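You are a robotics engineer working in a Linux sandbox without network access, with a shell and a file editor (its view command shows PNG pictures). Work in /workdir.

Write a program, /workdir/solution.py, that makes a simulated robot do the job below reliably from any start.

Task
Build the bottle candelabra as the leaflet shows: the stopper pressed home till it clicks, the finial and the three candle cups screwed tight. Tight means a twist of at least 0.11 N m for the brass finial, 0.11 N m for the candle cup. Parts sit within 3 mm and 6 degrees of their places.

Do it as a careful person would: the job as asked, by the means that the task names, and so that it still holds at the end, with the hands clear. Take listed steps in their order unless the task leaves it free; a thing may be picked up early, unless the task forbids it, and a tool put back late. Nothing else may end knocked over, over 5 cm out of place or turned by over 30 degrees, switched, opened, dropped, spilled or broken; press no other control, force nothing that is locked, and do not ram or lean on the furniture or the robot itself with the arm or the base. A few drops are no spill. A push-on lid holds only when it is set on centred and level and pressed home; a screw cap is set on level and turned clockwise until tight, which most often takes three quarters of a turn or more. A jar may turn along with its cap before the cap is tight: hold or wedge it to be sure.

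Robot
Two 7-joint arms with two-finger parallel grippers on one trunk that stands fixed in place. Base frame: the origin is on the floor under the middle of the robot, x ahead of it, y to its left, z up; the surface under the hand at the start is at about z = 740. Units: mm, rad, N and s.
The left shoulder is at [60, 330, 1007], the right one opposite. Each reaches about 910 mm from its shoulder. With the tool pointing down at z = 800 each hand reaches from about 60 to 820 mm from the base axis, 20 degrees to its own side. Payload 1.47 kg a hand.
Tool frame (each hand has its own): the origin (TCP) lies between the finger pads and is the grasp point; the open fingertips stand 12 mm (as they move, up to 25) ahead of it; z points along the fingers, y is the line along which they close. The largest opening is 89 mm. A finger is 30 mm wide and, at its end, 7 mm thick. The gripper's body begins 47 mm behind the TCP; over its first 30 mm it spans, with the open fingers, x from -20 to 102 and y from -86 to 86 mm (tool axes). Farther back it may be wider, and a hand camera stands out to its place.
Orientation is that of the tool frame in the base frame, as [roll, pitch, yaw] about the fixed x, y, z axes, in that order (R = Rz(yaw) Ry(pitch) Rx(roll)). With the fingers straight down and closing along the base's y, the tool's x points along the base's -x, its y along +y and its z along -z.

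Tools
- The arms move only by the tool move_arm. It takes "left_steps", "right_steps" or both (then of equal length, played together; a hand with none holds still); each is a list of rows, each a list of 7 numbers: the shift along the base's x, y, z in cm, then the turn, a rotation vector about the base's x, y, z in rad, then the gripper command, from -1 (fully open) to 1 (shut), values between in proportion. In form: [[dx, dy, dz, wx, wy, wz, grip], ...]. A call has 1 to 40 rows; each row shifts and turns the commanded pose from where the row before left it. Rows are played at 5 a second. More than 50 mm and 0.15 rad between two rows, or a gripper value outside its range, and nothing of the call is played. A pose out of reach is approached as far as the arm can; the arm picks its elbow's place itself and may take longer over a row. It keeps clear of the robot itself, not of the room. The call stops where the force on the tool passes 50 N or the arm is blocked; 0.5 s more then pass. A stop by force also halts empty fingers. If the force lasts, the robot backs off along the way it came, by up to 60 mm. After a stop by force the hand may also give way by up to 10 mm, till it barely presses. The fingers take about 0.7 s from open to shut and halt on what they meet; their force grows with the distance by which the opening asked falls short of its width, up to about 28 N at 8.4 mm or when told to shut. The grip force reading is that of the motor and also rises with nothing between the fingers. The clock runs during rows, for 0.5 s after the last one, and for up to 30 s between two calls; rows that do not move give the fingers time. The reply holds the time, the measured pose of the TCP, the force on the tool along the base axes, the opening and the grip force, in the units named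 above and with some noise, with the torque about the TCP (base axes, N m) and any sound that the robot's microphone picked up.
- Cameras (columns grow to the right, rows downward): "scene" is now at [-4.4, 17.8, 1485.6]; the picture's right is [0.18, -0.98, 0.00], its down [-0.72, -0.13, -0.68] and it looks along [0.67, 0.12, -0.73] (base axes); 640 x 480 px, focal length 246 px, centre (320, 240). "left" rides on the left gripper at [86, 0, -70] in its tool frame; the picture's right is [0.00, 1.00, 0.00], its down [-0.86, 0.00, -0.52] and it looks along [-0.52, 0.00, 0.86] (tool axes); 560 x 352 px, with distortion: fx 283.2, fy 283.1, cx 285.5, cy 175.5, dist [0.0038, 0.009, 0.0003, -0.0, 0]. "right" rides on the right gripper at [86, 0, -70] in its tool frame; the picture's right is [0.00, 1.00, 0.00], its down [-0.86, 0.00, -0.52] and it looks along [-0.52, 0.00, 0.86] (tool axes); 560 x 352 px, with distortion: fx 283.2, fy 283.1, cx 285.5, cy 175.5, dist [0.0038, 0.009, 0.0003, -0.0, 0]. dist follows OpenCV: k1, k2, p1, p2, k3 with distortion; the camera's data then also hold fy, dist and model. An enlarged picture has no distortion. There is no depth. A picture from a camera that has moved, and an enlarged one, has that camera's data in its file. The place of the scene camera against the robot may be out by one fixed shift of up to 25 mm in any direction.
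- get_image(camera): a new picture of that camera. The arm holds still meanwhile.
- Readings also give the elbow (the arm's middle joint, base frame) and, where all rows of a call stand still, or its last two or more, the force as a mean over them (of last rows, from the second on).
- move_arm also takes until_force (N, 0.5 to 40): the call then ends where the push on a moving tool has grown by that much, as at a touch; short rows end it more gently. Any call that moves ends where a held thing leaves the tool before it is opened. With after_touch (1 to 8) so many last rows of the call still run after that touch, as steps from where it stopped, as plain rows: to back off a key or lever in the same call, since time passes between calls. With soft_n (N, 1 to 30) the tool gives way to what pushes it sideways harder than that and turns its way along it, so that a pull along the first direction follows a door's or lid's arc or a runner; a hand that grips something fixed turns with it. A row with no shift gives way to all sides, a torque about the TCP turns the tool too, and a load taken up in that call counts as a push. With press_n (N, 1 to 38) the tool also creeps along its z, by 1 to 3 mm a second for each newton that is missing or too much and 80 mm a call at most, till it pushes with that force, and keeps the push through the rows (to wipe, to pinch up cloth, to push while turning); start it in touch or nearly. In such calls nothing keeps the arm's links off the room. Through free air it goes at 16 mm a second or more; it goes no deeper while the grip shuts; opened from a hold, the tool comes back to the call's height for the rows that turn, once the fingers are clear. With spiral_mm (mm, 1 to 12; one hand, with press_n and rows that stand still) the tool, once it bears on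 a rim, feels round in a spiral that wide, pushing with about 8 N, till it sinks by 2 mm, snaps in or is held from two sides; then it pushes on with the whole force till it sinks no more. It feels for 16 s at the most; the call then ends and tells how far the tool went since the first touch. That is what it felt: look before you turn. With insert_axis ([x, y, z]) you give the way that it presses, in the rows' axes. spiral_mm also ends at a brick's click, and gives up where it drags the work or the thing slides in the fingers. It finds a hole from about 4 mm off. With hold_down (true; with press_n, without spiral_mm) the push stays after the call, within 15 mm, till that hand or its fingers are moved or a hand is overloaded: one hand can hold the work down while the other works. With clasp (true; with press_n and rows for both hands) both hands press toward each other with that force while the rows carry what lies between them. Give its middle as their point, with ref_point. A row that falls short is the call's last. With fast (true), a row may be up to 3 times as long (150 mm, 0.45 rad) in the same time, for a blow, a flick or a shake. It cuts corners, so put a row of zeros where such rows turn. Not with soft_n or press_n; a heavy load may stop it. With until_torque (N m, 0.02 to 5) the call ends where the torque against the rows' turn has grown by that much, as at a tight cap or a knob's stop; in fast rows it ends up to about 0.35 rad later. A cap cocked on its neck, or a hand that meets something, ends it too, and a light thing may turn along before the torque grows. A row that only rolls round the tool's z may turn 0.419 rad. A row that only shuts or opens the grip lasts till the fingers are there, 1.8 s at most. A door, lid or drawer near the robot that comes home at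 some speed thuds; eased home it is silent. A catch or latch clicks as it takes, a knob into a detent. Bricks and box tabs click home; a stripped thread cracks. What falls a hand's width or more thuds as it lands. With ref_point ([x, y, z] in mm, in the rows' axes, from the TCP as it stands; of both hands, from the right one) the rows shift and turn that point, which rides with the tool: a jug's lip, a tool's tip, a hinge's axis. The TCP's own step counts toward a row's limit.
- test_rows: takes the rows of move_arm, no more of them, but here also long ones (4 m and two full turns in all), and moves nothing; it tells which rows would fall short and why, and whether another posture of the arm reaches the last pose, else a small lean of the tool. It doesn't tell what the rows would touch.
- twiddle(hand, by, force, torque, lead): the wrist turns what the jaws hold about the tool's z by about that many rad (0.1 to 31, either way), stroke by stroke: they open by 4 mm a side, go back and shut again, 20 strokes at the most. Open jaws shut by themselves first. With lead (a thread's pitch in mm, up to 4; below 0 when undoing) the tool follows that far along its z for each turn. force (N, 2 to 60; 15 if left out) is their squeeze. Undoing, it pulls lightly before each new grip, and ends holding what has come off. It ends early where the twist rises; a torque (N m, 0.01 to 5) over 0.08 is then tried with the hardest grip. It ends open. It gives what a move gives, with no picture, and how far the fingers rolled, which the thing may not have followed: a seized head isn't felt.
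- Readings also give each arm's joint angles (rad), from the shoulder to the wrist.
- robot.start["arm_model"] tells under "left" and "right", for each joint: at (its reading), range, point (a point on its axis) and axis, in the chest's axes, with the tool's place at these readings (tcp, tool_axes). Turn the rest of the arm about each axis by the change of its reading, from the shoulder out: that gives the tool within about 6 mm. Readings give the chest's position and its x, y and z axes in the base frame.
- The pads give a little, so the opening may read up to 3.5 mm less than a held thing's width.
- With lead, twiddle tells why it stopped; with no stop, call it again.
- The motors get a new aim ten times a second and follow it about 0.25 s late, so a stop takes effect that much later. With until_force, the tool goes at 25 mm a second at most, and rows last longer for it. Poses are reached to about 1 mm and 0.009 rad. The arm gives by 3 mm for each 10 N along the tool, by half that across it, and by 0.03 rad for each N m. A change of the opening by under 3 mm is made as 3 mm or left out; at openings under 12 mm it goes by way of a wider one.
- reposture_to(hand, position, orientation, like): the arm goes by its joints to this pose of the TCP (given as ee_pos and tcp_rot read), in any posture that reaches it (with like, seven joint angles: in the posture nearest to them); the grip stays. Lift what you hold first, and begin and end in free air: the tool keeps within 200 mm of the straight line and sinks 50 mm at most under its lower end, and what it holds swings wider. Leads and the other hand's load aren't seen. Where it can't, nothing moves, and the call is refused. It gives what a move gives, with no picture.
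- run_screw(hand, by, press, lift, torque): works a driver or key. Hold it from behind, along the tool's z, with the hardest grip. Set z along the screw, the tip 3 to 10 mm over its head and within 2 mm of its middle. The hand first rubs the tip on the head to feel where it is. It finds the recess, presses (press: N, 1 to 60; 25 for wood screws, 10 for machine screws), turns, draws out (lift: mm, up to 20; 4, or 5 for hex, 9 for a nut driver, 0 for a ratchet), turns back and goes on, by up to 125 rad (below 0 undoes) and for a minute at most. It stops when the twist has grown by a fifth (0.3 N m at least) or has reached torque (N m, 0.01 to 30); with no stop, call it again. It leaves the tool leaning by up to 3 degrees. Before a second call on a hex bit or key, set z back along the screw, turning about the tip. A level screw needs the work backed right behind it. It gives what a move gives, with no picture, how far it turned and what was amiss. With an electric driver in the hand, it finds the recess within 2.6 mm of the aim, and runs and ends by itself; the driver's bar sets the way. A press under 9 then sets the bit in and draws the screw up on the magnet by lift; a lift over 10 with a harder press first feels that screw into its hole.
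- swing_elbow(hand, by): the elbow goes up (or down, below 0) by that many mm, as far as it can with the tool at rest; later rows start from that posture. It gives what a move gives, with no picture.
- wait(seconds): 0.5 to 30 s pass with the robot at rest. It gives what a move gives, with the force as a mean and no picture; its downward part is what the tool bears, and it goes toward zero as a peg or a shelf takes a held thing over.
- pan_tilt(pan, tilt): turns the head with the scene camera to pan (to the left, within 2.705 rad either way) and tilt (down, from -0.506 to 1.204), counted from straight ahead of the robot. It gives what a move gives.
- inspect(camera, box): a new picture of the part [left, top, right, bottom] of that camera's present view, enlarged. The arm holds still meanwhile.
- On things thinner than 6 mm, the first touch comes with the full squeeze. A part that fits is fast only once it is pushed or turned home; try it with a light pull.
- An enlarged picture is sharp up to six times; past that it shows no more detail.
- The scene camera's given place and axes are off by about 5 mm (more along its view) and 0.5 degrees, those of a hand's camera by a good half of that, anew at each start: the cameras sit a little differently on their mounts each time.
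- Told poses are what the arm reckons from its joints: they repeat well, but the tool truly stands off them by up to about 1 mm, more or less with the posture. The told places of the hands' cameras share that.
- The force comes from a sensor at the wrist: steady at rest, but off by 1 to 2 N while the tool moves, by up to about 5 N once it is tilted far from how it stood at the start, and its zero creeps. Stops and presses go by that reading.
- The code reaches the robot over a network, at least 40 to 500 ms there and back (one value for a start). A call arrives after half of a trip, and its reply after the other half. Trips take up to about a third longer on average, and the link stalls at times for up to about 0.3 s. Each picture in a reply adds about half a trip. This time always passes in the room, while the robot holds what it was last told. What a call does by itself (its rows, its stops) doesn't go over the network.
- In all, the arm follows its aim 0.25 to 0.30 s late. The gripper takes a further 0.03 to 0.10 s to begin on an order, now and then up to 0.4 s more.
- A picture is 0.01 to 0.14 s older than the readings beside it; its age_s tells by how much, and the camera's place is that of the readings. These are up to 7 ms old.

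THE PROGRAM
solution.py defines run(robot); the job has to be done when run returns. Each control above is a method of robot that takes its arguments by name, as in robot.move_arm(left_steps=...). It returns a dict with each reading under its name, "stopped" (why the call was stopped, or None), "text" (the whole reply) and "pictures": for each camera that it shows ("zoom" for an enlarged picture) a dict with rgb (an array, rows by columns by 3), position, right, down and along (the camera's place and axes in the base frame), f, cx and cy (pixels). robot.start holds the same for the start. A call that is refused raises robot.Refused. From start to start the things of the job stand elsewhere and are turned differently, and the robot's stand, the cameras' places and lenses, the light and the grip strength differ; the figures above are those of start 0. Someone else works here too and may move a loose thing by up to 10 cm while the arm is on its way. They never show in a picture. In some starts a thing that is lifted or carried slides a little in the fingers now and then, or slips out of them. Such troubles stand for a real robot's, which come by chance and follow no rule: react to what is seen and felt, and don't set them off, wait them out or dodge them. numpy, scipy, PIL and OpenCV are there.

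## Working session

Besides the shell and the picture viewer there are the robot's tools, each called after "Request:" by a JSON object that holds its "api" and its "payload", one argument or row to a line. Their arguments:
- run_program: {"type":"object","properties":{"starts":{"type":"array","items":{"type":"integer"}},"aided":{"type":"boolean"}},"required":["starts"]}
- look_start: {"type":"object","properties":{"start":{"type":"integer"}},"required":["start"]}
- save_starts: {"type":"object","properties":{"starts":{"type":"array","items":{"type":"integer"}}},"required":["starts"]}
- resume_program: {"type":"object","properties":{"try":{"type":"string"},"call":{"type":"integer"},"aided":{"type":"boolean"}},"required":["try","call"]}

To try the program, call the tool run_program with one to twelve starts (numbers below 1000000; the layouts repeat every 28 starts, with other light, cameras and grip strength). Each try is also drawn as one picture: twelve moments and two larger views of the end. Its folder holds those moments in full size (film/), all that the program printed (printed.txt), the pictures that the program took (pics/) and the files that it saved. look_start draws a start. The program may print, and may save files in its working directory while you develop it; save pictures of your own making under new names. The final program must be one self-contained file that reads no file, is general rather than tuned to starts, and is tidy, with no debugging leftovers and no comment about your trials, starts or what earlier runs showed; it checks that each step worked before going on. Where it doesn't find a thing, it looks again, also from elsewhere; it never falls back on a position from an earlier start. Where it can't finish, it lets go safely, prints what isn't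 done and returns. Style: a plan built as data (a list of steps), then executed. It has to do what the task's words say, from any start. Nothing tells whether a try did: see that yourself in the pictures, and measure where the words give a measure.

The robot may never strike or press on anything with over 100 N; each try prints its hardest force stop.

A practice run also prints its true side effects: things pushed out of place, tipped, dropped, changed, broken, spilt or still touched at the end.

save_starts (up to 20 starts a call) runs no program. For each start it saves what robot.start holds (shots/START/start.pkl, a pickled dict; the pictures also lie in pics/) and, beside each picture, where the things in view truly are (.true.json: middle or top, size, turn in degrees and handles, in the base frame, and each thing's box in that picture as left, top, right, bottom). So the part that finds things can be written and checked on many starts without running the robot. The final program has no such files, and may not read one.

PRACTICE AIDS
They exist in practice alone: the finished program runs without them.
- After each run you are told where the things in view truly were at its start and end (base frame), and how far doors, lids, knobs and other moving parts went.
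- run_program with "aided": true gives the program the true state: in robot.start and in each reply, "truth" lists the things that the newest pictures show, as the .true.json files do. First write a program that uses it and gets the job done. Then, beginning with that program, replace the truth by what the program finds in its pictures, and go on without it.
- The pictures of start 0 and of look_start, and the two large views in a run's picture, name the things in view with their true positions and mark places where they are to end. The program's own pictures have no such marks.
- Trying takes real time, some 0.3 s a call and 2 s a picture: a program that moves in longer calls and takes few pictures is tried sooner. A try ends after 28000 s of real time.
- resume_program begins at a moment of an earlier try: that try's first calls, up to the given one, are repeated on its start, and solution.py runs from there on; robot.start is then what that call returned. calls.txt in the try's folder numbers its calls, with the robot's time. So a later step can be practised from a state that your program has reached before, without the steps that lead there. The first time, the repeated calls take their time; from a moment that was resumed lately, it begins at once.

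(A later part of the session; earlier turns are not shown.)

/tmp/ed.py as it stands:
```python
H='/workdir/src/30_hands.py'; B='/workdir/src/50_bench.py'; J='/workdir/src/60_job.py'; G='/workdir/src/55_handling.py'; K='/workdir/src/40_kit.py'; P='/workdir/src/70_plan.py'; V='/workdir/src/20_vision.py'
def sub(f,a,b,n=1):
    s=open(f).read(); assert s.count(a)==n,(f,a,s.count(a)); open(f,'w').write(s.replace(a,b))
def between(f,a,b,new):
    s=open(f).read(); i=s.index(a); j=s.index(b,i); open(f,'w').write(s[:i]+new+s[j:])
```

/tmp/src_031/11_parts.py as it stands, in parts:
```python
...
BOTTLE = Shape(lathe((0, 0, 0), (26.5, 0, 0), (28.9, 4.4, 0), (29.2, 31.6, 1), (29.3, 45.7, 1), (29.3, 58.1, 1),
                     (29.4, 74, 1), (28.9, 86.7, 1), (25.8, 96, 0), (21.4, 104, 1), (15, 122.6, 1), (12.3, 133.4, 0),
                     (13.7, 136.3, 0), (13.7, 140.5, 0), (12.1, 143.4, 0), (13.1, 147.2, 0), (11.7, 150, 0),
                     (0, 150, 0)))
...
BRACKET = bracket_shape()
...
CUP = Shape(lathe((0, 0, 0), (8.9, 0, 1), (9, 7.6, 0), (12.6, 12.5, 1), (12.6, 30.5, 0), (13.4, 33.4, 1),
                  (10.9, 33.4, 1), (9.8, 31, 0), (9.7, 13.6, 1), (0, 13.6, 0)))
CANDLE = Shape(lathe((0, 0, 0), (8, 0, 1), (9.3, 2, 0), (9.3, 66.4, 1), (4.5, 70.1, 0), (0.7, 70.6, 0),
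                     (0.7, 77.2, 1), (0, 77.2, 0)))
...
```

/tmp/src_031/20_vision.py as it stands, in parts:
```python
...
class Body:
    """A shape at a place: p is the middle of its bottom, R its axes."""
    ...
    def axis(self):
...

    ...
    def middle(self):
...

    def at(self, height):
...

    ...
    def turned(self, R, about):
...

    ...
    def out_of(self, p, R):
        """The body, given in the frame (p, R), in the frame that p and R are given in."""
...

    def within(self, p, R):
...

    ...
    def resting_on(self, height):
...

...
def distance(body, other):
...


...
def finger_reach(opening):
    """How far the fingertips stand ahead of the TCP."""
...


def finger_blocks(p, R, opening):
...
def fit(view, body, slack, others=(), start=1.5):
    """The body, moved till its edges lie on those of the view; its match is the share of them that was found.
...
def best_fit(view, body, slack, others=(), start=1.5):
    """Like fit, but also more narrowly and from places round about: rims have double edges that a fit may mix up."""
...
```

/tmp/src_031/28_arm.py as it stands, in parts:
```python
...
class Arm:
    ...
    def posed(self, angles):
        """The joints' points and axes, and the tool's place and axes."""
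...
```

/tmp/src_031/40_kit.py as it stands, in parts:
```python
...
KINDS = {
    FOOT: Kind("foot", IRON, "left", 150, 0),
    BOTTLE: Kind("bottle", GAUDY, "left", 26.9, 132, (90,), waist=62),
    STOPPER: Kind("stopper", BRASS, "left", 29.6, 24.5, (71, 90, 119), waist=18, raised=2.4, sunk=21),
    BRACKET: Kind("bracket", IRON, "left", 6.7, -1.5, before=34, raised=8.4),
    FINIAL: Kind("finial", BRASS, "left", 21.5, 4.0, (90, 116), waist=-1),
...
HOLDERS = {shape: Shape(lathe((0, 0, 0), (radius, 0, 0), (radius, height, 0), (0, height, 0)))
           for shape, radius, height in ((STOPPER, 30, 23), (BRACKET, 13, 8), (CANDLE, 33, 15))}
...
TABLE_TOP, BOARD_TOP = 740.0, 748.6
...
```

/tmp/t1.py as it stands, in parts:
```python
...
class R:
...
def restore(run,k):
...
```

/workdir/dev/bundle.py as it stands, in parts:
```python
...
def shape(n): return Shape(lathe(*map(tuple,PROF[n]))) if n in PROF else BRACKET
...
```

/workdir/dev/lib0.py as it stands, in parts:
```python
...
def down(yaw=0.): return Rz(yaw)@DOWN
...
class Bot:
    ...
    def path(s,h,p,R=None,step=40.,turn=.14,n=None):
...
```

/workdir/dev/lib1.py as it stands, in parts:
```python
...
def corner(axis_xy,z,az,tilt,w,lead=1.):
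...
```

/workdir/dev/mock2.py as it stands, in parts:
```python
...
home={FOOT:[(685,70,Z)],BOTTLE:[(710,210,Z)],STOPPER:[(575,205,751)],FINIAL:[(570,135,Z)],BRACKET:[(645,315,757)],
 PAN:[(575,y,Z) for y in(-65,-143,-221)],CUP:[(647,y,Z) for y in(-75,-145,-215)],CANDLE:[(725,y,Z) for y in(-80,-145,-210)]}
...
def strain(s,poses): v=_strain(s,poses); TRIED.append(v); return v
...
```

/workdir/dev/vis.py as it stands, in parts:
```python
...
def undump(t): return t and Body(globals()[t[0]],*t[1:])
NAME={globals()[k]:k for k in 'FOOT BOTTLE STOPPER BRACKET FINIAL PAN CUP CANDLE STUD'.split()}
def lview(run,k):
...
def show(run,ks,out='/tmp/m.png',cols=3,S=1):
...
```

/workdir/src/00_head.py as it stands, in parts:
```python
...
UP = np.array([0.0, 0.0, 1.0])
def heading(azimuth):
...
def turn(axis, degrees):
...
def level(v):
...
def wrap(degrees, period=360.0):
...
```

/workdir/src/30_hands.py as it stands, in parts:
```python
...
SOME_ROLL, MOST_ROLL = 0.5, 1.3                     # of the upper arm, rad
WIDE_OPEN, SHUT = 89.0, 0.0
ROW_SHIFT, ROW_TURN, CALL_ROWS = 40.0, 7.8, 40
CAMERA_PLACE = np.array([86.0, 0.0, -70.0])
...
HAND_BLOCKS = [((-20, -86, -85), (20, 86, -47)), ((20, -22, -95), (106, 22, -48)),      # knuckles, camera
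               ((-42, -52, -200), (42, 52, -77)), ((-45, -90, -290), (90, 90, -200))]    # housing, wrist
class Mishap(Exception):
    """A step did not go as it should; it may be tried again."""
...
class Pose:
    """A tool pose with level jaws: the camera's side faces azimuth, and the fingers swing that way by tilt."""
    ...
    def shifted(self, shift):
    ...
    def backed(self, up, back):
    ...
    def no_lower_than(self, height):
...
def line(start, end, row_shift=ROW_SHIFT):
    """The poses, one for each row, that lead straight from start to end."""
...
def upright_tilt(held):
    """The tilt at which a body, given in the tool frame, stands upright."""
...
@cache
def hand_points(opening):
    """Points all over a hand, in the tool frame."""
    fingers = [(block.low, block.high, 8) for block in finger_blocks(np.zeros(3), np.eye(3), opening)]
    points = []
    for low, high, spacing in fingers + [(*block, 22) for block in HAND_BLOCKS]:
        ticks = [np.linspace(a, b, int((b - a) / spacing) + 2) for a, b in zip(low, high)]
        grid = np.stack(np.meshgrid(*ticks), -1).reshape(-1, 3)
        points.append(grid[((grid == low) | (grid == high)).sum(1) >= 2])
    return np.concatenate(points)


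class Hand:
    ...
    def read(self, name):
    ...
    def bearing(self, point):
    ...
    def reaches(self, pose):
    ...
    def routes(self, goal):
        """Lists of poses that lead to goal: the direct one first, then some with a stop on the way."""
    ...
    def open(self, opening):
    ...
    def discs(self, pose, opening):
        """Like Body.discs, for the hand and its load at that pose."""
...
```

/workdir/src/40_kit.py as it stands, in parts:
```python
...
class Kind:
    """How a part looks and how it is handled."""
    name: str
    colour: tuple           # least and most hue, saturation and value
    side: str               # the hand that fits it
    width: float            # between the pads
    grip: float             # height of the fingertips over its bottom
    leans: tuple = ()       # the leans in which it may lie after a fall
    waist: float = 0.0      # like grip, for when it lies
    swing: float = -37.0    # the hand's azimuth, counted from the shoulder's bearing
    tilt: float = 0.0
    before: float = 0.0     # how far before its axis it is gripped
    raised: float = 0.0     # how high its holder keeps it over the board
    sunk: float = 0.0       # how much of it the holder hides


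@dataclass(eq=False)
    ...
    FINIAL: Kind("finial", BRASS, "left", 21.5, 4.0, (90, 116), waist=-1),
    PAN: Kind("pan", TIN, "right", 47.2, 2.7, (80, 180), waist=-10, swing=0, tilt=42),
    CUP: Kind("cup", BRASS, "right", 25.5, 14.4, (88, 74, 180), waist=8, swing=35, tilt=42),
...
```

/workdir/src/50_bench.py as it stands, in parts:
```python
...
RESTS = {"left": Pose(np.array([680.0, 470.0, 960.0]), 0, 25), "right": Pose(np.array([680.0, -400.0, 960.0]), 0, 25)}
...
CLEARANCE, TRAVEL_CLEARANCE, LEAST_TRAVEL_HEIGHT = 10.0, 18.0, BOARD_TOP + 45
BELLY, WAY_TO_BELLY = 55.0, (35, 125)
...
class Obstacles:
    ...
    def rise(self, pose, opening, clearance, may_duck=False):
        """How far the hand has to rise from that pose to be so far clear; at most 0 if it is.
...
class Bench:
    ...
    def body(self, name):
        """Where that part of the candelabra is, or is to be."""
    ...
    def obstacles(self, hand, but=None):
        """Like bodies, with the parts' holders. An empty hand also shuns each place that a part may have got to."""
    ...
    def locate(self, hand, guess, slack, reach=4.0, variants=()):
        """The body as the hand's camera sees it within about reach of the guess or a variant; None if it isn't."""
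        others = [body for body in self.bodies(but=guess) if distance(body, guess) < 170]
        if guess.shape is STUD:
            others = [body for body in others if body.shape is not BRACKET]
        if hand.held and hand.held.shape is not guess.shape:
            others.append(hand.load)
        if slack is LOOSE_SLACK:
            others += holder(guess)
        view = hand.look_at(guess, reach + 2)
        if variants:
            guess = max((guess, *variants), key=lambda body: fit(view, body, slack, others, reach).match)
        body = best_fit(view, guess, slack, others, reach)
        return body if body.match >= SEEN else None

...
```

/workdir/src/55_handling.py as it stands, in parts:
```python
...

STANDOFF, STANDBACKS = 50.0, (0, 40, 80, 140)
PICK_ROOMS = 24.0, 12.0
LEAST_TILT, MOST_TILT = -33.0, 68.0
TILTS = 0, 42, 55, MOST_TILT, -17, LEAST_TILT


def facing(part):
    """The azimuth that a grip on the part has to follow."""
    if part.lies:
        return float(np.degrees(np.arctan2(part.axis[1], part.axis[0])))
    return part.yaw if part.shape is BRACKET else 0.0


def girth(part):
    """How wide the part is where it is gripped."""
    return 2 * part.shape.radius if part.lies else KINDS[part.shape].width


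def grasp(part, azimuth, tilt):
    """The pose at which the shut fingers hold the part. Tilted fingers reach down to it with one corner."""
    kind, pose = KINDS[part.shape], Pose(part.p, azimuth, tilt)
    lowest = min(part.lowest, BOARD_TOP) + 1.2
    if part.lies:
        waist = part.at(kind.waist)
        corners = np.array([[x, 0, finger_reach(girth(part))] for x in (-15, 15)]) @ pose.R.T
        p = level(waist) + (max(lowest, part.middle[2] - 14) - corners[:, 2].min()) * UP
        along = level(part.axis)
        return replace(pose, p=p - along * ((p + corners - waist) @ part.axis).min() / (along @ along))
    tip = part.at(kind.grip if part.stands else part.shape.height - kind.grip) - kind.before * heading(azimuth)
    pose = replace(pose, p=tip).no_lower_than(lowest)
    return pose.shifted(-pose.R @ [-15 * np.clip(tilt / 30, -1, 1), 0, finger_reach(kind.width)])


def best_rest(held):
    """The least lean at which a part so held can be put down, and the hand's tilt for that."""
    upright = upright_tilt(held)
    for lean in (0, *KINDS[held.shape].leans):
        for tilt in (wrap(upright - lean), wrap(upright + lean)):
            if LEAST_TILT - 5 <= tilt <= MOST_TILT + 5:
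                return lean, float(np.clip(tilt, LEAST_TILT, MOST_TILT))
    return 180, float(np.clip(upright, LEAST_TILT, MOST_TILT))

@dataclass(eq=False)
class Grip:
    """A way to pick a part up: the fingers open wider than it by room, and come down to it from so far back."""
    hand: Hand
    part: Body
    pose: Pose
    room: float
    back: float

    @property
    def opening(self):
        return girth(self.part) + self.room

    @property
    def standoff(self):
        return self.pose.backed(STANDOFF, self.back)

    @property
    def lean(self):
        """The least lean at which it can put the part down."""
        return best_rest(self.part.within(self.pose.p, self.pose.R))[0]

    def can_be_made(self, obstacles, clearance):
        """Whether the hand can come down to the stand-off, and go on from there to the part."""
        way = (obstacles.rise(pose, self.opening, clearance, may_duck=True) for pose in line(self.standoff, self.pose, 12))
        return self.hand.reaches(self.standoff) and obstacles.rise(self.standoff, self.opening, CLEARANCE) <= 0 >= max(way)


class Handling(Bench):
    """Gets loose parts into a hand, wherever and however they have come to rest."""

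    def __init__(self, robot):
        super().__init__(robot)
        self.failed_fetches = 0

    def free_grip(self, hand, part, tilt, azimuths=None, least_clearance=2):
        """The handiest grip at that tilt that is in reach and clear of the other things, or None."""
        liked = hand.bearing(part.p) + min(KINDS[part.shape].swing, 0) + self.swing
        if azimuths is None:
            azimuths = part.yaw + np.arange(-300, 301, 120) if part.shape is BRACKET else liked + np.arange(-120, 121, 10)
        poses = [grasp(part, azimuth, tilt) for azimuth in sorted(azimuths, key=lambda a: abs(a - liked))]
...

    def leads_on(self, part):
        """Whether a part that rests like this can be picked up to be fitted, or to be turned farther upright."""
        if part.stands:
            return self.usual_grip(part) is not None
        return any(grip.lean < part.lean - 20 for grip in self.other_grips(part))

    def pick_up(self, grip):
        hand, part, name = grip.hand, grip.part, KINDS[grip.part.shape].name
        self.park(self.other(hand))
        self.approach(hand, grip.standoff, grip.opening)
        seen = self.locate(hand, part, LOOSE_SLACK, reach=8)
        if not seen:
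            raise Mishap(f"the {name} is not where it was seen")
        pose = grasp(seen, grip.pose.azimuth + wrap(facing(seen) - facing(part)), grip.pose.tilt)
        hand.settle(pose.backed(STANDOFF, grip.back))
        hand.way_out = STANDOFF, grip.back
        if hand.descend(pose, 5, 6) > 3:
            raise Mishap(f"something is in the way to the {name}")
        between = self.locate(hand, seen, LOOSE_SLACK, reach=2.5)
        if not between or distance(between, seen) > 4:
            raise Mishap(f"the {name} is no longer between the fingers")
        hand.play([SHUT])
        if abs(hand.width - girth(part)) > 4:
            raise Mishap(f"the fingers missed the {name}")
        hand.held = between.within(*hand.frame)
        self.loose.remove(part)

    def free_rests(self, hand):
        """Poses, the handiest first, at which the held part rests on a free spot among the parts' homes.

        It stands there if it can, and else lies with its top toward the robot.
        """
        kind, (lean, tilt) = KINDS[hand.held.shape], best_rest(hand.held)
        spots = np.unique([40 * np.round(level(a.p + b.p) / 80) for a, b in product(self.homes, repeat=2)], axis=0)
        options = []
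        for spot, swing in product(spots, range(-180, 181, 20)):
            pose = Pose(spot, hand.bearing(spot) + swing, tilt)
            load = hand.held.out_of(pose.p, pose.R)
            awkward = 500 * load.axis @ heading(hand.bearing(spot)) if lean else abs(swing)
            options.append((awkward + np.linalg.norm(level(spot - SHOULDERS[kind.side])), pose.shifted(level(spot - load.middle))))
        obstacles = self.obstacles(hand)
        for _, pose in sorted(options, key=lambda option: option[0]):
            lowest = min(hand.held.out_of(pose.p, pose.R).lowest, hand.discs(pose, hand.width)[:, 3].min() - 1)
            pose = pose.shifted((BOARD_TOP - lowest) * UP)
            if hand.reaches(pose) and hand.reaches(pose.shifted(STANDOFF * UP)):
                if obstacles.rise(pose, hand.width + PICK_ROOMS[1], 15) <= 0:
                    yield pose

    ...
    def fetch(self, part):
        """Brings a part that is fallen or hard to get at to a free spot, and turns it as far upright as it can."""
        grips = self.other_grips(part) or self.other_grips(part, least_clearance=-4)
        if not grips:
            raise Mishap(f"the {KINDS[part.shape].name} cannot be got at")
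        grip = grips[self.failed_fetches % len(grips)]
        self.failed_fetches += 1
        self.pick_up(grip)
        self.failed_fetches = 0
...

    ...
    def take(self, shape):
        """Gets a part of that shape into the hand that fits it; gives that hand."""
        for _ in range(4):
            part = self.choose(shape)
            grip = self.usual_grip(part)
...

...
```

```bash
cd /workdir && cat > /tmp/t9.py <<'E'
import sys,time; sys.path.insert(0,'/tmp')
import t1; from t1 import *
Gl=t1.__dict__
def blocks(w): return [((-18, -(55+.36*w), -85), (18, 55+.36*w, -47+ (89-w)*.2))]
@cache
def hp2(opening):
    fingers = [(block.low, block.high, 8) for block in finger_blocks(np.zeros(3), np.eye(3), opening)]
    points = []
    for low, high, spacing in fingers + [(*block, 22) for block in blocks(opening)+HAND_BLOCKS[1:]]:
        ticks = [np.linspace(a, b, int((b - a) / spacing) + 2) for a, b in zip(low, high)]
        grid = np.stack(np.meshgrid(*ticks), -1).reshape(-1, 3)
        points.append(grid[((grid == low) | (grid == high)).sum(1) >= 2])
    return np.concatenate(points)
def skewed(job,part,skews,waists,clear=2):
    r,L=part.shape.radius,part.shape.height
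    for hand in job.hands.values():
        ob=job.obstacles(hand,part)
        for tilt,side,skew,waist in product(TILTS,(0,180),skews,waists):
            s=np.radians(abs(skew)); 
            w=min(2*r*np.cos(s)+L*np.sin(s), 2*r/max(np.cos(s),1e-3)+32*np.tan(s))
            if w+10>89: continue
            az=hand.bearing(part.p)+wrap(facing(part)+side+skew-hand.bearing(part.p)); pose=Pose(part.p,az,tilt)
            tip=level(part.at(waist))+max(min(part.lowest,BOARD_TOP)+1.2,part.middle[2]-14)*UP+4*heading(az)*np.sign(tilt)*0
            pose=replace(pose,p=tip).shifted(-pose.R@[-15*np.clip(tilt/30,-1,1),0,finger_reach(2*r)])
            if not hand.reaches(pose): continue
            if ob.rise(pose,w+10,clear,True)>0: continue
            for back in STANDBACKS:
                if Grip(hand,part,pose,w+10-girth(part),back).can_be_made(ob,clear): return True
    return False
def trial(run,step,shape,leans,n,variants,seed=0):
    job=restore(run,step); job.steadier=None; rng=np.random.default_rng(seed); res={k:0 for k in variants}; m=0
    for h in job.hands.values(): h.held=None
    first=min((b for b in job.loose if b.shape is shape),key=lambda b:distance(b,job.body('foot'))); job.loose.remove(first); t=time.time()
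    d=job.obstacles(job.hands['left']).discs; d=d[d[:,3]<BOARD_TOP+12]; bad=[]
    while m<n:
        c=first.p+rng.random()*(job.body('foot').p-first.p)+np.r_[rng.normal(0,60,2),0]; yaw=rng.uniform(0,360); lean=rng.choice(leans)
        b=Body(shape,np.zeros(3),turn(UP,yaw)@turn([0,1,0],lean)); b=b.shifted(level(c-b.middle)).resting_on(BOARD_TOP if 530<c[0]<770 and -260<c[1]<400 else TABLE_TOP); own=b.discs()
        if (np.linalg.norm(own[:,None,:2]-d[:,:2],axis=2)-own[:,None,2]-d[:,2]).min()<0: continue
        job.loose.append(b); m+=1
        ok=False
        for k,(skews,waists) in variants.items():
            ok=ok or skewed(job,b,skews,waists); res[k]+=not ok
        if not ok: bad.append((int(c[0]),int(c[1]),int(yaw%180)))
        job.loose.remove(b)
    print(NAME[shape],step,res,round(time.time()-t),'s',bad,flush=True)
for new in (0,1):
    if new: Gl['hand_points']=hp2
    trial('029_start2',12,CUP,[88],100,dict(base=([0],[17]),s25=([25,-25],[17]),cross=([90],[17]),c65=([65,-65],[17])))
    trial('029_start2',19,CANDLE,[90],100,dict(base=([0],[35]),ends=([0],[12,58]),s25=([25,-25],[12,35,58]),s50=([50,-50],[20,35,50])))
E
timeout 570 python3 /tmp/t9.py
```

```text
CUP 12 {'base': 48, 's25': 37, 'cross': 26, 'c65': 21} 17 s [(675, -30, 173), (685, -35, 140), (719, -24, 54), (782, 42, 130), (693, -20, 5), (741, -16, 165), (678, -32, 15), (772, -32, 65), (623, 192, 123), (781, -49, 30), (746, -8, 56), (745, -23, 139), (669, -113, 143), (757, 11, 63), (720, -24, 5), (786, -73, 93), (697, -38, 31), (732, 148, 140), (685, -51, 71), (728, -17, 0), (719, -24, 30)]
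CANDLE 19 {'base': 64, 'ends': 51, 's25': 34, 's50': 23} 28 s [(705, -32, 173), (792, 86, 121), (722, -22, 5), (787, -18, 165), (793, 27, 2), (790, 47, 30), (778, -25, 139), (808, -27, 137), (728, -25, 5), (790, 33, 53), (821, 10, 143), (796, 107, 92), (687, -24, 167), (814, 49, 74), (680, -80, 90), (746, -18, 0), (823, 88, 36), (808, 20, 155), (792, -92, 131), (789, 67, 61), (785, -44, 155), (711, -30, 176), (840, 6, 142)]
CUP 12 {'base': 45, 's25': 38, 'cross': 21, 'c65': 18} 17 s [(675, -30, 173), (685, -35, 140), (719, -24, 54), (782, 42, 130), (693, -20, 5), (741, -16, 165), (678, -32, 15), (772, -32, 65), (623, 192, 123), (781, -49, 30), (746, -8, 56), (745, -23, 139), (669, -113, 143), (757, 11, 63), (650, -111, 94), (786, -73, 93), (697, -38, 31), (732, 148, 140)]
CANDLE 19 {'base': 63, 'ends': 50, 's25': 34, 's50': 23} 27 s [(705, -32, 173), (792, 86, 121), (722, -22, 5), (787, -18, 165), (793, 27, 2), (790, 47, 30), (778, -25, 139), (808, -27, 137), (728, -25, 5), (790, 33, 53), (821, 10, 143), (796, 107, 92), (687, -24, 167), (814, 49, 74), (680, -80, 90), (746, -18, 0), (823, 88, 36), (808, 20, 155), (792, -92, 131), (789, 67, 61), (785, -44, 155), (711, -30, 176), (840, 6, 142)]
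```

```bash
cd /workdir && python3 - <<'E'
s=open('/tmp/t9.py').read()
s=s[:s.index('for new in')]
s=s.replace('for k,(skews,waists) in variants.items():\n            ok=ok or skewed(job,b,skews,waists)','for k,a in variants.items():\n            ok=ok or skewed(job,b,*a)')
s+='''
S=[0,15,-15,30,-30,60,-60,75,-75,90]
trial('029_start2',12,CUP,[88],100,dict(all=(S,[17]),neg=(S,[17],-4)))
S=[0,15,-15,30,-30,45,-45,60,-60]
trial('029_start2',19,CANDLE,[90],100,dict(mid=(S,[35]),neg=(S,[35],-4),ends=(S,[15,55]),endsneg=(S,[15,55],-4)))
trial('029_start2',21,CANDLE,[90],100,dict(mid=(S,[35]),neg=(S,[35],-4),ends=(S,[15,55]),endsneg=(S,[15,55],-4)))
'''
open('/tmp/t10.py','w').write(s)
E
timeout 570 python3 /tmp/t10.py
```

```text
CUP 12 {'all': 18, 'neg': 5} 27 s [(782, 42, 130), (693, -20, 5), (757, 11, 63), (786, -73, 93), (728, -17, 0)]
CANDLE 19 {'mid': 27, 'neg': 19, 'ends': 14, 'endsneg': 7} 43 s [(792, 86, 121), (790, 47, 30), (821, 10, 143), (823, 88, 36), (808, 20, 155), (789, 67, 61), (840, 6, 142)]
CANDLE 21 {'mid': 12, 'neg': 3, 'ends': 3, 'endsneg': 3} 15 s [(774, -125, 98), (796, 46, 92), (823, 66, 36)]
```

```bash
cd /workdir && cat > /tmp/t11.py <<'E'
exec(open('/workdir/dev/vis.py').read())
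show('031_start4',[82,87,90,91,89,94],cols=3,S=0.9)
for k in (82,87,90,91):
    d,v=lview('031_start4',k); g=undump(d['guess']); print(k,g.p,round(g.lean),round(g.match,2),[NAME[undump(o).shape] for o in d['others']])
E
python3 /tmp/t11.py
```

```text
82 [ 559.41 -281.35  750.52] 0 0.78 ['FOOT', 'BOTTLE', 'STOPPER', 'BRACKET', 'FINIAL', 'PAN', 'PAN', 'CUP', 'CUP', 'CANDLE', 'CANDLE', 'CANDLE']
87 [ 558.42 -282.64  748.4 ] 0 0.76 ['FOOT', 'BOTTLE', 'STOPPER', 'BRACKET', 'FINIAL', 'PAN', 'PAN', 'CUP', 'CUP', 'CANDLE', 'CANDLE', 'CANDLE']
90 [ 559.32 -283.71  744.52] 1 0.75 ['FOOT', 'BOTTLE', 'STOPPER', 'BRACKET', 'FINIAL', 'PAN', 'PAN', 'CUP', 'CUP', 'CANDLE', 'CANDLE', 'CANDLE', 'CUP']
91 [715.94 -63.34 770.25] 78 0.73 ['FOOT', 'BOTTLE', 'STOPPER', 'BRACKET', 'FINIAL', 'PAN', 'PAN', 'CUP', 'CUP', 'CANDLE', 'CANDLE', 'CANDLE', 'CUP']
```

View /tmp/m.png

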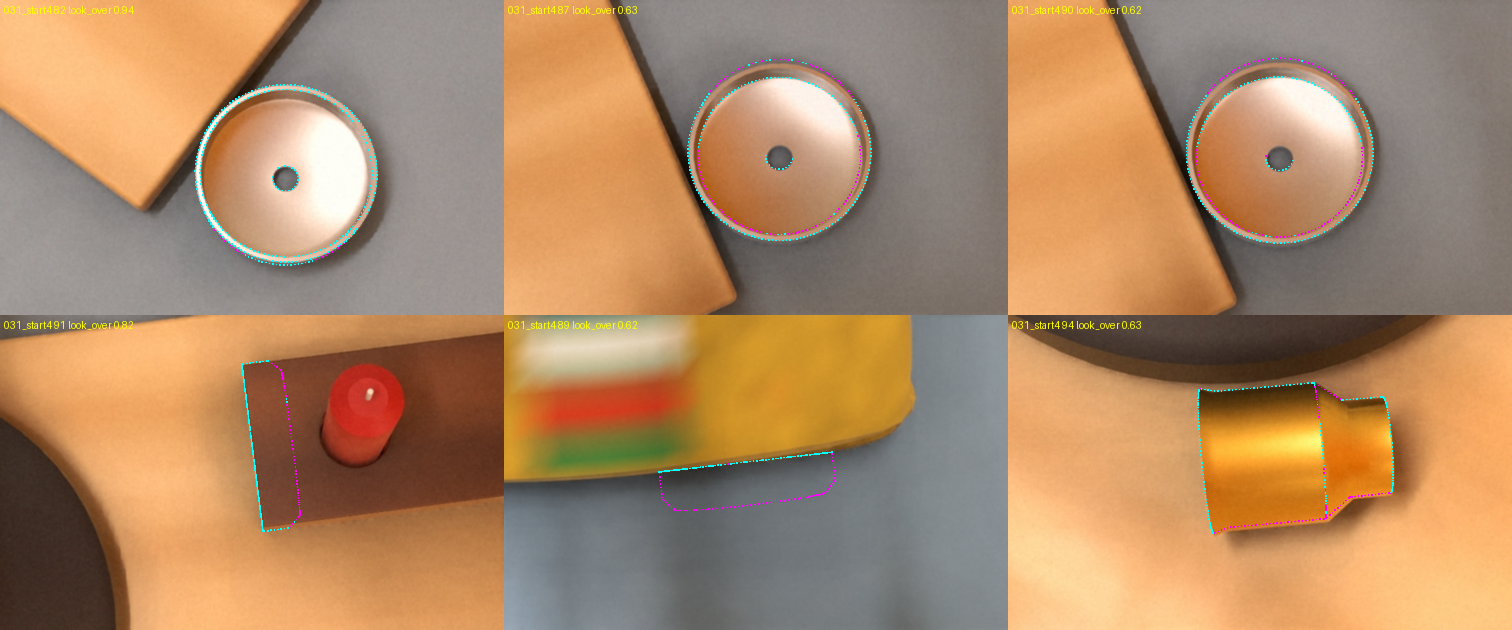

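```bash
cd /workdir && cat > /tmp/e3.py <<'E'
exec(open('/tmp/ed.py').read())
sub(B,'''        if variants:
            guess = max((guess, *variants), key=lambda body: fit(view, body, slack, others, reach).match)
        body = best_fit(view, guess, slack, others, reach)
''','''        guesses = sorted((guess, *variants), key=lambda body: -fit(view, body, slack, others, reach).match)
        body = max((best_fit(view, body, slack, others, reach) for body in guesses[:2]), key=lambda body: body.match)
''')
sub(K,'''    sunk: float = 0.0       # how much of it the holder hides
''','''    sunk: float = 0.0       # how much of it the holder hides
    rights_from: float = 5  # the most lean from which it falls upright
''')
sub(K,'(80, 180), waist=-10, swing=0, tilt=42)','(180,), waist=-10, swing=0, tilt=42, rights_from=82)')
between(G,'STANDOFF, STANDBACKS','@dataclass','''STANDOFF, STANDBACKS = 50.0, (0, 40, 80, 140)
PICK_ROOMS = 24.0, 12.0
LEAST_TILT, MOST_TILT = -33.0, 68.0
TILTS = 0, 42, 55, MOST_TILT, -17, LEAST_TILT
SKEWS = 0, 25, 90, 50
BRUSHING = -4.0                 # a clearance at which the fingers may nudge what is next to a part


def facing(part):
    """The azimuth that a grip on the part has to follow."""
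    if part.lies:
        return float(np.degrees(np.arctan2(part.axis[1], part.axis[0])))
    return part.yaw if part.shape is BRACKET else 0.0


def girth(part, azimuth):
    """How wide the part is between jaws that face azimuth."""
    if not part.lies:
        return KINDS[part.shape].width
    along, across, _ = np.abs(heading(azimuth - facing(part)))
    thickness = 2 * part.shape.radius
    return min(thickness * along + part.shape.height * across, (thickness + FINGER_WIDTH * across) / max(along, 0.01))


def grasp(part, azimuth, tilt):
    """The pose at which the shut fingers hold the part. Tilted fingers reach down to it with one corner."""
    kind, pose = KINDS[part.shape], Pose(part.p, azimuth, tilt)
    if part.lies:
        tip = part.middle - 14 * UP
    else:
        tip = part.at(kind.grip if part.stands else part.shape.height - kind.grip) - kind.before * heading(azimuth)
    pose = replace(pose, p=tip).no_lower_than(min(part.lowest, BOARD_TOP) + 1.2)
    corners = np.array([[x, 0, finger_reach(kind.width)] for x in (-FINGER_WIDTH / 2, FINGER_WIDTH / 2)]) @ pose.R.T
    pose = pose.shifted(-corners.mean(0) - np.clip(tilt / 30, -1, 1) * (corners[0] - corners[1]) / 2)
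    if part.lies and abs(wrap(azimuth - facing(part), 180)) < 10:
        along = level(part.axis)
        pose = pose.shifted(-along * ((pose.p + corners - part.at(kind.waist)) @ part.axis).min() / (along @ along))
    return pose


def best_rest(held):
    """The least lean at which a part so held can be put down, and the hand's tilt for that."""
    kind, upright = KINDS[held.shape], upright_tilt(held)
    if abs(held.axis[1]) > 0.7:
        return 90, 42.0
    nearest = float(np.clip(upright, LEAST_TILT, MOST_TILT))
    if abs(upright - nearest) <= kind.rights_from:
        return 0, nearest
    for lean, side in product(kind.leans, (-1, 1)):
        if LEAST_TILT - 5 <= (tilt := wrap(upright + side * lean)) <= MOST_TILT + 5:
            return lean, float(np.clip(tilt, LEAST_TILT, MOST_TILT))
    return 180, nearest


''')
E
python3 /tmp/e3.py; grep -n "girth\|15\b" src/55_handling.py src/60_job.py dev/mock2.py | cut -c1-220
```

```text
src/55_handling.py:20:def girth(part, azimuth):
src/55_handling.py:70:        return girth(self.part) + self.room
src/55_handling.py:105:            free = [pose for pose in poses if obstacles.rise(pose, girth(part) + room, clearance, may_duck=True) <= 0]
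src/55_handling.py:147:        if abs(hand.width - girth(part)) > 4:
src/55_handling.py:170:                if obstacles.rise(pose, hand.width + PICK_ROOMS[1], 15) <= 0:
src/60_job.py:9:TWIST_SNUG, TWIST_TIGHT, TWIST_GUARD = 0.08, 0.15, 0.2
dev/mock2.py:22:        if h=='right' and P[3][1]<-500 and P[3][1]<s.stat['elbow']-15: s.note(f'ELBOW {f_(P[3],0)} q {f_(s.q[h])} at {f_(p,0)}')
dev/mock2.py:34:                assert np.linalg.norm(r[:3])<=5.0001 and np.linalg.norm(r[3:6])<=.15 and abs(r[6])<=1,r
dev/mock2.py:41:                w=58 if f and f[0][0].f_code.co_name=='steady' else girth(f[0][0].f_locals['part']) if f and f[0][0].f_code.co_name=='pick_up' else f[0][0].f_locals['kind'].width if f else 20
dev/mock2.py:85:home={FOOT:[(685,70,Z)],BOTTLE:[(710,210,Z)],STOPPER:[(575,205,751)],FINIAL:[(570,135,Z)],BRACKET:[(645,315,757)],
dev/mock2.py:86: PAN:[(575,y,Z) for y in(-65,-143,-221)],CUP:[(647,y,Z) for y in(-75,-145,-215)],CANDLE:[(725,y,Z) for y in(-80,-145,-210)]}
```

```bash
cd /workdir && cat > /tmp/e4.py <<'E'
exec(open('/tmp/ed.py').read())
sub(G,"np.clip(tilt / 30, -1, 1) * (corners","np.sign(tilt) * (corners")
sub(H,"WIDE_OPEN, SHUT = 89.0, 0.0\n","WIDE_OPEN, SHUT, FINGER_WIDTH = 89.0, 0.0, 30.0\n")
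between(G,'@dataclass','    def leads_on','''@dataclass(eq=False)
class Grip:
    """A way to pick a part up: the fingers open wider than it by room, and come down to it from so far back."""
    hand: Hand
    part: Body
    pose: Pose
    room: float
    back: float = 0.0

    @property
    def opening(self):
        return girth(self.part, self.pose.azimuth) + self.room

    @property
    def standoff(self):
        return self.pose.backed(STANDOFF, self.back)

    @property
    def lean(self):
        """The least lean at which it can put the part down."""
        return best_rest(self.part.within(self.pose.p, self.pose.R))[0]

    def fits(self, obstacles, clearance):
        """Whether there is room for the open hand at the part."""
        return (self.opening <= WIDE_OPEN and self.hand.reaches(self.pose)
                and obstacles.rise(self.pose, self.opening, clearance, may_duck=True) <= 0)

    def has_way_in(self, obstacles, clearance):
        """Whether the hand can come down to the stand-off, and go on from there to the part."""
        rises = (obstacles.rise(pose, self.opening, clearance, may_duck=True) for pose in line(self.standoff, self.pose, 12))
        return (self.hand.reaches(self.standoff) and obstacles.rise(self.standoff, self.opening, CLEARANCE) <= 0
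                and max(rises) <= 0)


class Handling(Bench):
    """Gets loose parts into a hand, wherever and however they have come to rest."""

    def __init__(self, robot):
        super().__init__(robot)
        self.failed_fetches = 0

    def free_grip(self, hand, part, tilt, azimuths=None, least_clearance=2):
        """The handiest grip at that tilt that is in reach and clear of the other things, or None."""
        liked = hand.bearing(part.p) + min(KINDS[part.shape].swing, 0) + self.swing
        if azimuths is None:
            azimuths = part.yaw + np.arange(-300, 301, 120) if part.shape is BRACKET else liked + np.arange(-120, 121, 10)
        poses = [grasp(part, azimuth, tilt) for azimuth in sorted(azimuths, key=lambda a: abs(a - liked))]
        obstacles = self.obstacles(hand, None if part.shape is BOTTLE and part.lies else part)
        for room, clearance in (PICK_ROOMS[0], 8), (PICK_ROOMS[0], 3), (PICK_ROOMS[1], least_clearance):
            grips = [grip for pose in poses if (grip := Grip(hand, part, pose, room)).fits(obstacles, clearance)]
            for back, grip in product(STANDBACKS[:1] if in_holder(part) else STANDBACKS, grips):
                grip.back = back
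                if grip.has_way_in(obstacles, clearance):
                    return grip
        return None

    def usual_grip(self, part):
        """The grip with which the part can be fitted, or None."""
        kind = KINDS[part.shape]
        return self.free_grip(self.hands[kind.side], part, kind.tilt) if part.stands else None

    def other_grips(self, part, least_clearance=2, skew=0):
        """Grips of either hand on the part; first those that can turn it farthest upright.

        On a part that lies, the jaws face along it, or askew by so much.
        """
        hands = sorted(self.hands.values(), key=lambda hand: abs(hand.bearing(part.p)))
        sides = [facing(part) + k + np.add.outer([-360, 0, 360], [*{-skew, skew}]).ravel() for k in (0, 180)]
        grips = [self.free_grip(hand, part, tilt, azimuths, least_clearance)
                 for tilt, hand, azimuths in product(TILTS, hands, sides if part.lies else [None])]
        return sorted(filter(None, grips), key=lambda grip: grip.lean)

    def resorts(self, part):
        """Lists of grips that help to get at the part, the cleanest first: on itself, on its neighbours, brushing."""
        for clearance in 2, BRUSHING:
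            for skew in SKEWS if part.lies else SKEWS[:1]:
                yield self.other_grips(part, clearance, skew)
            for body in sorted(self.loose, key=lambda body: distance(body, part))[1:]:
                if not in_holder(body) and distance(body, part) < body.shape.radius + part.shape.radius + 35:
                    yield self.other_grips(body)

''')
sub(G,'''def facing(part):''','''def in_holder(part):
    return part.stands and part.shape in HOLDERS


def facing(part):''')
between(G,"        if abs(hand.width - girth(part)) > 4:","        self.loose.remove(part)",'''        if not girth(part, facing(part)) - 4 <= hand.width <= girth(seen, pose.azimuth) + 4:
            raise Mishap(f"the fingers missed the {name}")
        if part.lies:
            period = 180 if hand.width < 2 * part.shape.radius + 3 else 90
            between = between.turned(turn(UP, wrap(pose.azimuth - facing(between), period)), between.middle)
        hand.held = between.within(*hand.frame)
''')
between(G,'''        spots = np.unique(''','''        obstacles = self.obstacles(hand)''','''        homes = [level(home.p) for home in self.homes if KINDS[home.shape].side == kind.side]
        spots = np.unique([15 * np.round(level(a.p + b.p) / 30) for a, b in product(self.homes, repeat=2)], axis=0)
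        options = []
        for spot, swing in product(spots, range(-180, 181, 20)):
            pose = Pose(spot, hand.bearing(spot) + swing, tilt)
            load = hand.held.out_of(pose.p, pose.R)
            awkward = 500 * load.axis @ heading(hand.bearing(spot)) if lean else abs(swing)
            options.append((awkward + np.linalg.norm(spot - np.mean(homes, 0)), pose.shifted(level(spot - load.middle))))
''')
sub(G,'''        grips = self.other_grips(part) or self.other_grips(part, least_clearance=-4)
''','''        grips = next(filter(None, self.resorts(part)), None)
''')
sub(G,"for _ in range(4):\n            part = self.choose","for _ in range(5):\n            part = self.choose")
E
python3 /tmp/e4.py; sed -i "s/girth(f\[0\]\[0\].f_locals\['part'\])/(lambda p,a:girth(p,facing(p)) if abs(wrap(a-facing(p),180))<40 or not p.lies or p.shape is CANDLE else p.shape.height)(f[0][0].f_locals['part'],f[0][0].f_locals['grip'].pose.azimuth)/" dev/mock2.py; (time T=0 python3 dev/mock2.py 0 1) 2>&1 | cut -c1-250 & (time T=.3 timeout 560 python3 dev/mock2.py 2 3 4 5 6 7) 2>&1 | cut -c1-250; wait
```

```text
0 The candelabra is built. time 1080 calls 373 {'elbow': -482.0, 'repost': 12.0, 'q1': 1.81, 'low': 1019.13, 'swing': 10.0}
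    #133 set_on/line_up/steady DETOUR BAD l 680 470 960 0/25 > 560 70 849 0/75 n=37 1.88>1.02
    #214 set_on/line_up/steady DETOUR BAD l 680 470 960 0/25 > 560 70 849 0/75 n=37 1.88>1.02
    #279 set_on/line_up/steady DETOUR BAD l 680 470 960 0/25 > 560 70 849 0/75 n=37 1.88>1.02
1 The candelabra is built. time 1080 calls 373 {'elbow': -477.63, 'repost': 12.0, 'q1': 1.78, 'low': 1019.13, 'swing': 10.0}
    #133 set_on/line_up/steady DETOUR BAD l 680 470 960 0/25 > 560 70 849 0/75 n=37 1.96>1.01
    #214 set_on/line_up/steady DETOUR BAD l 680 470 960 0/25 > 560 70 849 0/75 n=37 1.96>1.01
    #279 set_on/line_up/steady DETOUR BAD l 680 470 960 0/25 > 560 70 849 0/75 n=37 1.96>1.01

real	1m33.498s
user	1m20.844s
sys	0m11.314s
2 The candelabra is built. time 1317 calls 446 {'elbow': -439.27, 'repost': 36.0, 'q1': 1.78, 'low': 1019.21, 'swing': 17.0}
    #185 set_on/line_up/steady DETOUR BAD l 680 470 960 0/25 > 560 70 849 0/75 n=37 1.99>1.01
    #266 set_on/line_up/steady DETOUR BAD l 680 470 960 0/25 > 560 70 849 0/75 n=37 1.99>1.01
    #331 set_on/line_up/steady DETOUR BAD l 680 470 960 0/25 > 560 70 849 0/75 n=37 1.99>1.01
3 The candelabra is built. time 1761 calls 581 {'elbow': -462.39, 'repost': 82.0, 'q1': 1.77, 'low': 1019.05, 'swing': 17.0}
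    #279 set_on/line_up/steady DETOUR BAD l 680 470 960 0/25 > 560 70 849 0/75 n=37 1.98>1.01
    #360 set_on/line_up/steady DETOUR BAD l 680 470 960 0/25 > 560 70 849 0/75 n=37 1.98>1.01
    #487 set_on/line_up/steady DETOUR BAD l 680 470 960 0/25 > 560 70 849 0/75 n=37 1.98>1.01
4 The candelabra is built. time 1279 calls 434 {'elbow': -448.79, 'repost': 31.0, 'q1': 1.77, 'low': 1019.19, 'swing': 13.0}
    #174 set_on/line_up/steady DETOUR BAD l 680 470 960 0/25 > 560 70 849 0/75 n=37 2.00>1.01
    #255 set_on/line_up/steady DETOUR BAD l 680 470 960 0/25 > 560 70 849 0/75 n=37 2.00>1.01
    #320 set_on/line_up/steady DETOUR BAD l 680 470 960 0/25 > 560 70 849 0/75 n=37 2.00>1.01
5 Not done: start the finial on its thread; screw the finial t time 583 calls 190 {'elbow': -448.81, 'repost': 61.0, 'q1': 1.43, 'low': 1153.69, 'swing': 7.0}
    #82 set_on/take/pick_up DETOUR BAD l 670 272 781 -26/42 > 675 270 827 -13/0 n=37 1.01>1.01
    Trying to start the finial on its thread: the finial cannot be got at.
    Trying to start the finial on its thread: the finial cannot be got at.
    Trying to start the finial on its thread: the finial cannot be got at.
    Trying to start the finial on its thread: the finial cannot be got at.
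    Trying to start the finial on its thread: the finial cannot be got at.
6 The candelabra is built. time 1351 calls 458 {'elbow': -423.3, 'repost': 48.0, 'q1': 1.78, 'low': 1019.14, 'swing': 13.0}
    #155 set_on/line_up/steady DETOUR BAD l 680 470 960 0/25 > 560 70 849 0/75 n=37 1.88>1.01
    #271 set_on/line_up/steady DETOUR BAD l 680 470 960 0/25 > 560 70 849 0/75 n=37 1.88>1.01
    #364 set_on/line_up/steady DETOUR BAD l 680 470 960 0/25 > 560 70 849 0/75 n=37 1.88>1.01
7 The candelabra is built. time 1428 calls 474 {'elbow': -453.71, 'repost': 51.0, 'q1': 1.85, 'low': 1019.41, 'swing': 16.0}
    #202 set_on/line_up/steady DETOUR BAD l 680 470 960 0/25 > 560 70 849 0/75 n=37 2.00>1.01
    #283 set_on/line_up/steady DETOUR BAD l 680 470 960 0/25 > 560 70 849 0/75 n=37 2.00>1.01
    #348 set_on/line_up/steady DETOUR BAD l 680 470 960 0/25 > 560 70 849 0/75 n=37 2.00>1.01

real	4m30.701s
user	4m25.548s
sys	0m4.044s
```

```bash
cd /workdir && (V=1 T=.3 python3 dev/mock2.py 5 | cut -c1-200 | head -20) & cd /workdir; cat > /tmp/t12.py <<'E'
import sys; sys.path.insert(0,'/tmp')
from t1 import *
R.start=pickle.load(open('/workdir/shots/2/start.pkl','rb'))
job=restore('029_start2',12); h=job.hands['left']; h.aim=RESTS['left']; h.opening=89; h.held=None; job.steadier=None; h.readings['left_width']=89
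q=np.array([-0.26,0.28,0.0,1.85,0.0,0.58,-0.29]); h.readings['left_joint angles']=q
goal=Pose(job.body("bottle").at(BELLY),0,75).backed(*WAY_TO_BELLY)
for n,stops in enumerate(h.routes(goal)):
    c=job.corners(h,stops,89,None); rise=line(h.aim,c[0],25); rest=[pose for a, b in zip(c, c[1:]) for pose in line(a, b) + [b]] + line(c[-1], goal, 25)
    s=h.strain(rise+rest); print(n,round(s,2),[(*x.p.round().astype(int).tolist(),round(x.azimuth),round(x.tilt)) for x in c] if n<3 or s<1.1 else '')
    if n==0:
        angles=q
        for pose in rise+rest:
            for _ in range(4):
                points, axes, p, Rr = h.arm.posed(angles)
                J = np.c_[np.cross(axes, p - points) / 1000, axes].T
                e = np.r_[(pose.p - p) / 1000, Rotation.from_matrix(pose.R @ Rr.T).as_rotvec()]
                angles = angles + J.T @ np.linalg.solve(J @ J.T + 4e-4 * np.eye(6), e)
            print('   ',pose.p.round(),round(pose.tilt),angles.round(2),round(200*np.linalg.norm(e),2))
E
python3 /tmp/t12.py | cut -c1-260; wait; grep -E "^#.* travel l.*az=-?0\.[0-9]/-?0 t=7[45]" runs/029_start2/log.txt | cut -c1-300
```

```text
0 1.43 [(680, 470, 960, 0, 25), (600, 204, 978, 0, 58), (596, 193, 978, 0, 60), (589, 170, 977, 0, 62), (586, 159, 969, 0, 64), (559, 71, 849, 0, 75)]
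    [669. 432. 963.] 30 [-0.26  0.2   0.09  2.01  0.18  0.42 -0.32] 0.0
    [657. 394. 965.] 35 [-0.22  0.13  0.11  2.15  0.18  0.27 -0.27] 0.0
    [646. 356. 968.] 39 [-0.16  0.07  0.13  2.28  0.13  0.11 -0.16] 0.0
    [634. 318. 970.] 44 [-0.06  0.03  0.04  2.37 -0.23 -0.04  0.22] 0.16
    [623. 280. 973.] 49 [ 0.1   0.04 -0.18  2.26 -1.47 -0.06  1.43] 1.43
    [611. 242. 975.] 54 [ 0.2   0.01 -0.14  2.22 -2.04  0.05  2.07] 0.0
    [600. 204. 978.] 58 [ 0.26 -0.02 -0.07  2.27 -2.16  0.2   2.27] 0.0
    [600. 204. 978.] 58 [ 0.26 -0.02 -0.07  2.27 -2.16  0.2   2.27] 0.0
    [596. 193. 978.] 60 [ 0.28 -0.03 -0.05  2.28 -2.18  0.24  2.31] 0.0
    [596. 193. 978.] 60 [ 0.28 -0.03 -0.05  2.28 -2.18  0.24  2.31] 0.0
    [589. 170. 977.] 62 [ 0.32 -0.04 -0.01  2.31 -2.2   0.34  2.37] 0.0
    [589. 170. 977.] 62 [ 0.32 -0.04 -0.01  2.31 -2.2   0.34  2.37] 0.0
    [586. 159. 969.] 64 [ 0.34 -0.03  0.01  2.33 -2.23  0.4   2.43] 0.0
    [586. 159. 969.] 64 [ 0.34 -0.03  0.01  2.33 -2.23  0.4   2.43] 0.0
    [579. 137. 939.] 67 [ 0.39  0.04  0.06  2.36 -2.3   0.56  2.56] 0.0
    [573. 115. 909.] 69 [ 0.43  0.13  0.1   2.38 -2.32  0.72  2.66] 0.0
    [566.  93. 879.] 72 [ 0.48  0.24  0.14  2.38 -2.33  0.88  2.73] 0.0
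    [559.  71. 849.] 75 [ 0.53  0.37  0.17  2.36 -2.32  1.04  2.78] 0.0
    [559.  71. 849.] 75 [ 0.53  0.37  0.17  2.36 -2.32  1.04  2.78] 0.0
    [559.  71. 849.] 75 [ 0.53  0.37  0.17  2.36 -2.32  1.04  2.78] 0.0
1 1.31 [(680, 470, 960, 0, 25), (620, 270, 974, -6, 15), (600, 204, 979, -4, 35), (596, 193, 979, -4, 38), (586, 159, 975, -3, 48), (559, 71, 849, 0, 75)]
2 1.34 [(680, 470, 960, 0, 25), (620, 270, 973, -6, 42), (596, 193, 978, -4, 55), (593, 182, 978, -3, 57), (589, 170, 971, -3, 58), (559, 71, 849, 0, 75)]
3 1.3 
4 1.29 
5 1.24 
6 2.18 
7 2.72 
8 2.71 
9 1.31 
10 1.31 
11 2.22 
12 2.17 
13 1.3 
14 11.18 
15 1.29 
16 1.3 
17 1.05 [(680, 470, 960, 0, 25), (573, 115, 992, -56, 16), (563, 82, 992, -61, 15), (559, 71, 986, -62, 15), (559, 71, 954, -36, 40), (559, 71, 946, -31, 45), (559, 71, 849, 0, 75)]
18 2.19 
19 1.31 
20 2.17 
21 1.3 
22 1.32 
23 2.21 
24 2.18 
25 1.3 
26 1.05 [(680, 470, 960, 0, 25), (680, 470, 963, 13, 42), (596, 193, 990, 4, 65), (593, 182, 990, 4, 66), (589, 170, 983, 3, 67), (586, 159, 968, 3, 68), (559, 71, 849, 0, 75)]
27 1.29 
28 1.27 
29 3.45 
30 2.16 
31 1.33 
32 1.7 
33 1.3 
34 1.29 
35 2.49 
36 2.16 
#37 set_on/line_up/back_out drop bracket to 573 397 749 lean 0
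Trying to set the bracket on the stopper: the part slipped out of the fingers.
#60 set_on/take moved to 642 164 749
Trying to start the finial on its thread: moved.
#73 set_on/take/fetch/pick_up DETOUR l 582 149 869 14/42 > 609 195 831 -43/42 n=2 1.58>0.78
#82 set_on/take/pick_up DETOUR BAD l 670 272 781 -26/42 > 675 270 827 -13/0 n=37 1.01>1.01
#87 set_on/line_up/back_out drop finial to 606 258 749 lean 0
Trying to start the finial on its thread: the part slipped out of the fingers.
#107 set_on/line_up/back_out drop finial to 585 185 760 lean 90
Trying to start the finial on its thread: the part slipped out of the fingers.
Trying to start the finial on its thread: the finial cannot be got at.
Trying to start the finial on its thread: the finial cannot be got at.
Trying to start the finial on its thread: the finial cannot be got at.
Trying to start the finial on its thread: the finial cannot be got at.
Trying to start the finial on its thread: the finial cannot be got at.
Not done: start the finial on its thread; screw the finial tight; square the bracket for the pans; set pan 1 on its stud; set pan 2 on its stud; set pan 3 on its stud; start cup 1 on its thread; screw
5 Not done: start the finial on its thread; screw the finial t time 583 calls 190 {'elbow': -448.81, 'repost': 61.0, 'q1': 1.43, 'low': 1153.69, 'swing': 7.0}
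#232 [483] travel l14 p=[558.9 71.6 848.9] e=[-0.4 0.1 -0.1] az=-0.1/-0 t=75.1 F=[-1.0 0.3 0.3] T=[-0.04 0.08 -0.06] w=88.8   || E=[228 149 1173] q=[0.82 0.80 0.01 2.24 0.85 -1.25 -0.08]
#325 [674] travel l14 p=[559.0 71.8 848.9] e=[-0.3 0.3 -0.1] az=-0.5/-0 t=75.0 F=[-0.7 0.1 0.0] T=[-0.03 0.05 -0.02] w=88.3   || E=[230 151 1174] q=[0.81 0.80 0.02 2.25 0.83 -1.25 -0.08]
#413 [863] travel l14 p=[559.0 72.0 849.8] e=[-0.3 0.5 0.8] az=-0.3/-0 t=75.2 F=[-0.6 -0.3 0.1] T=[-0.01 0.05 0.03] w=88.3   || E=[227 148 1173] q=[0.83 0.80 -0.00 2.25 0.84 -1.25 -0.07]
```

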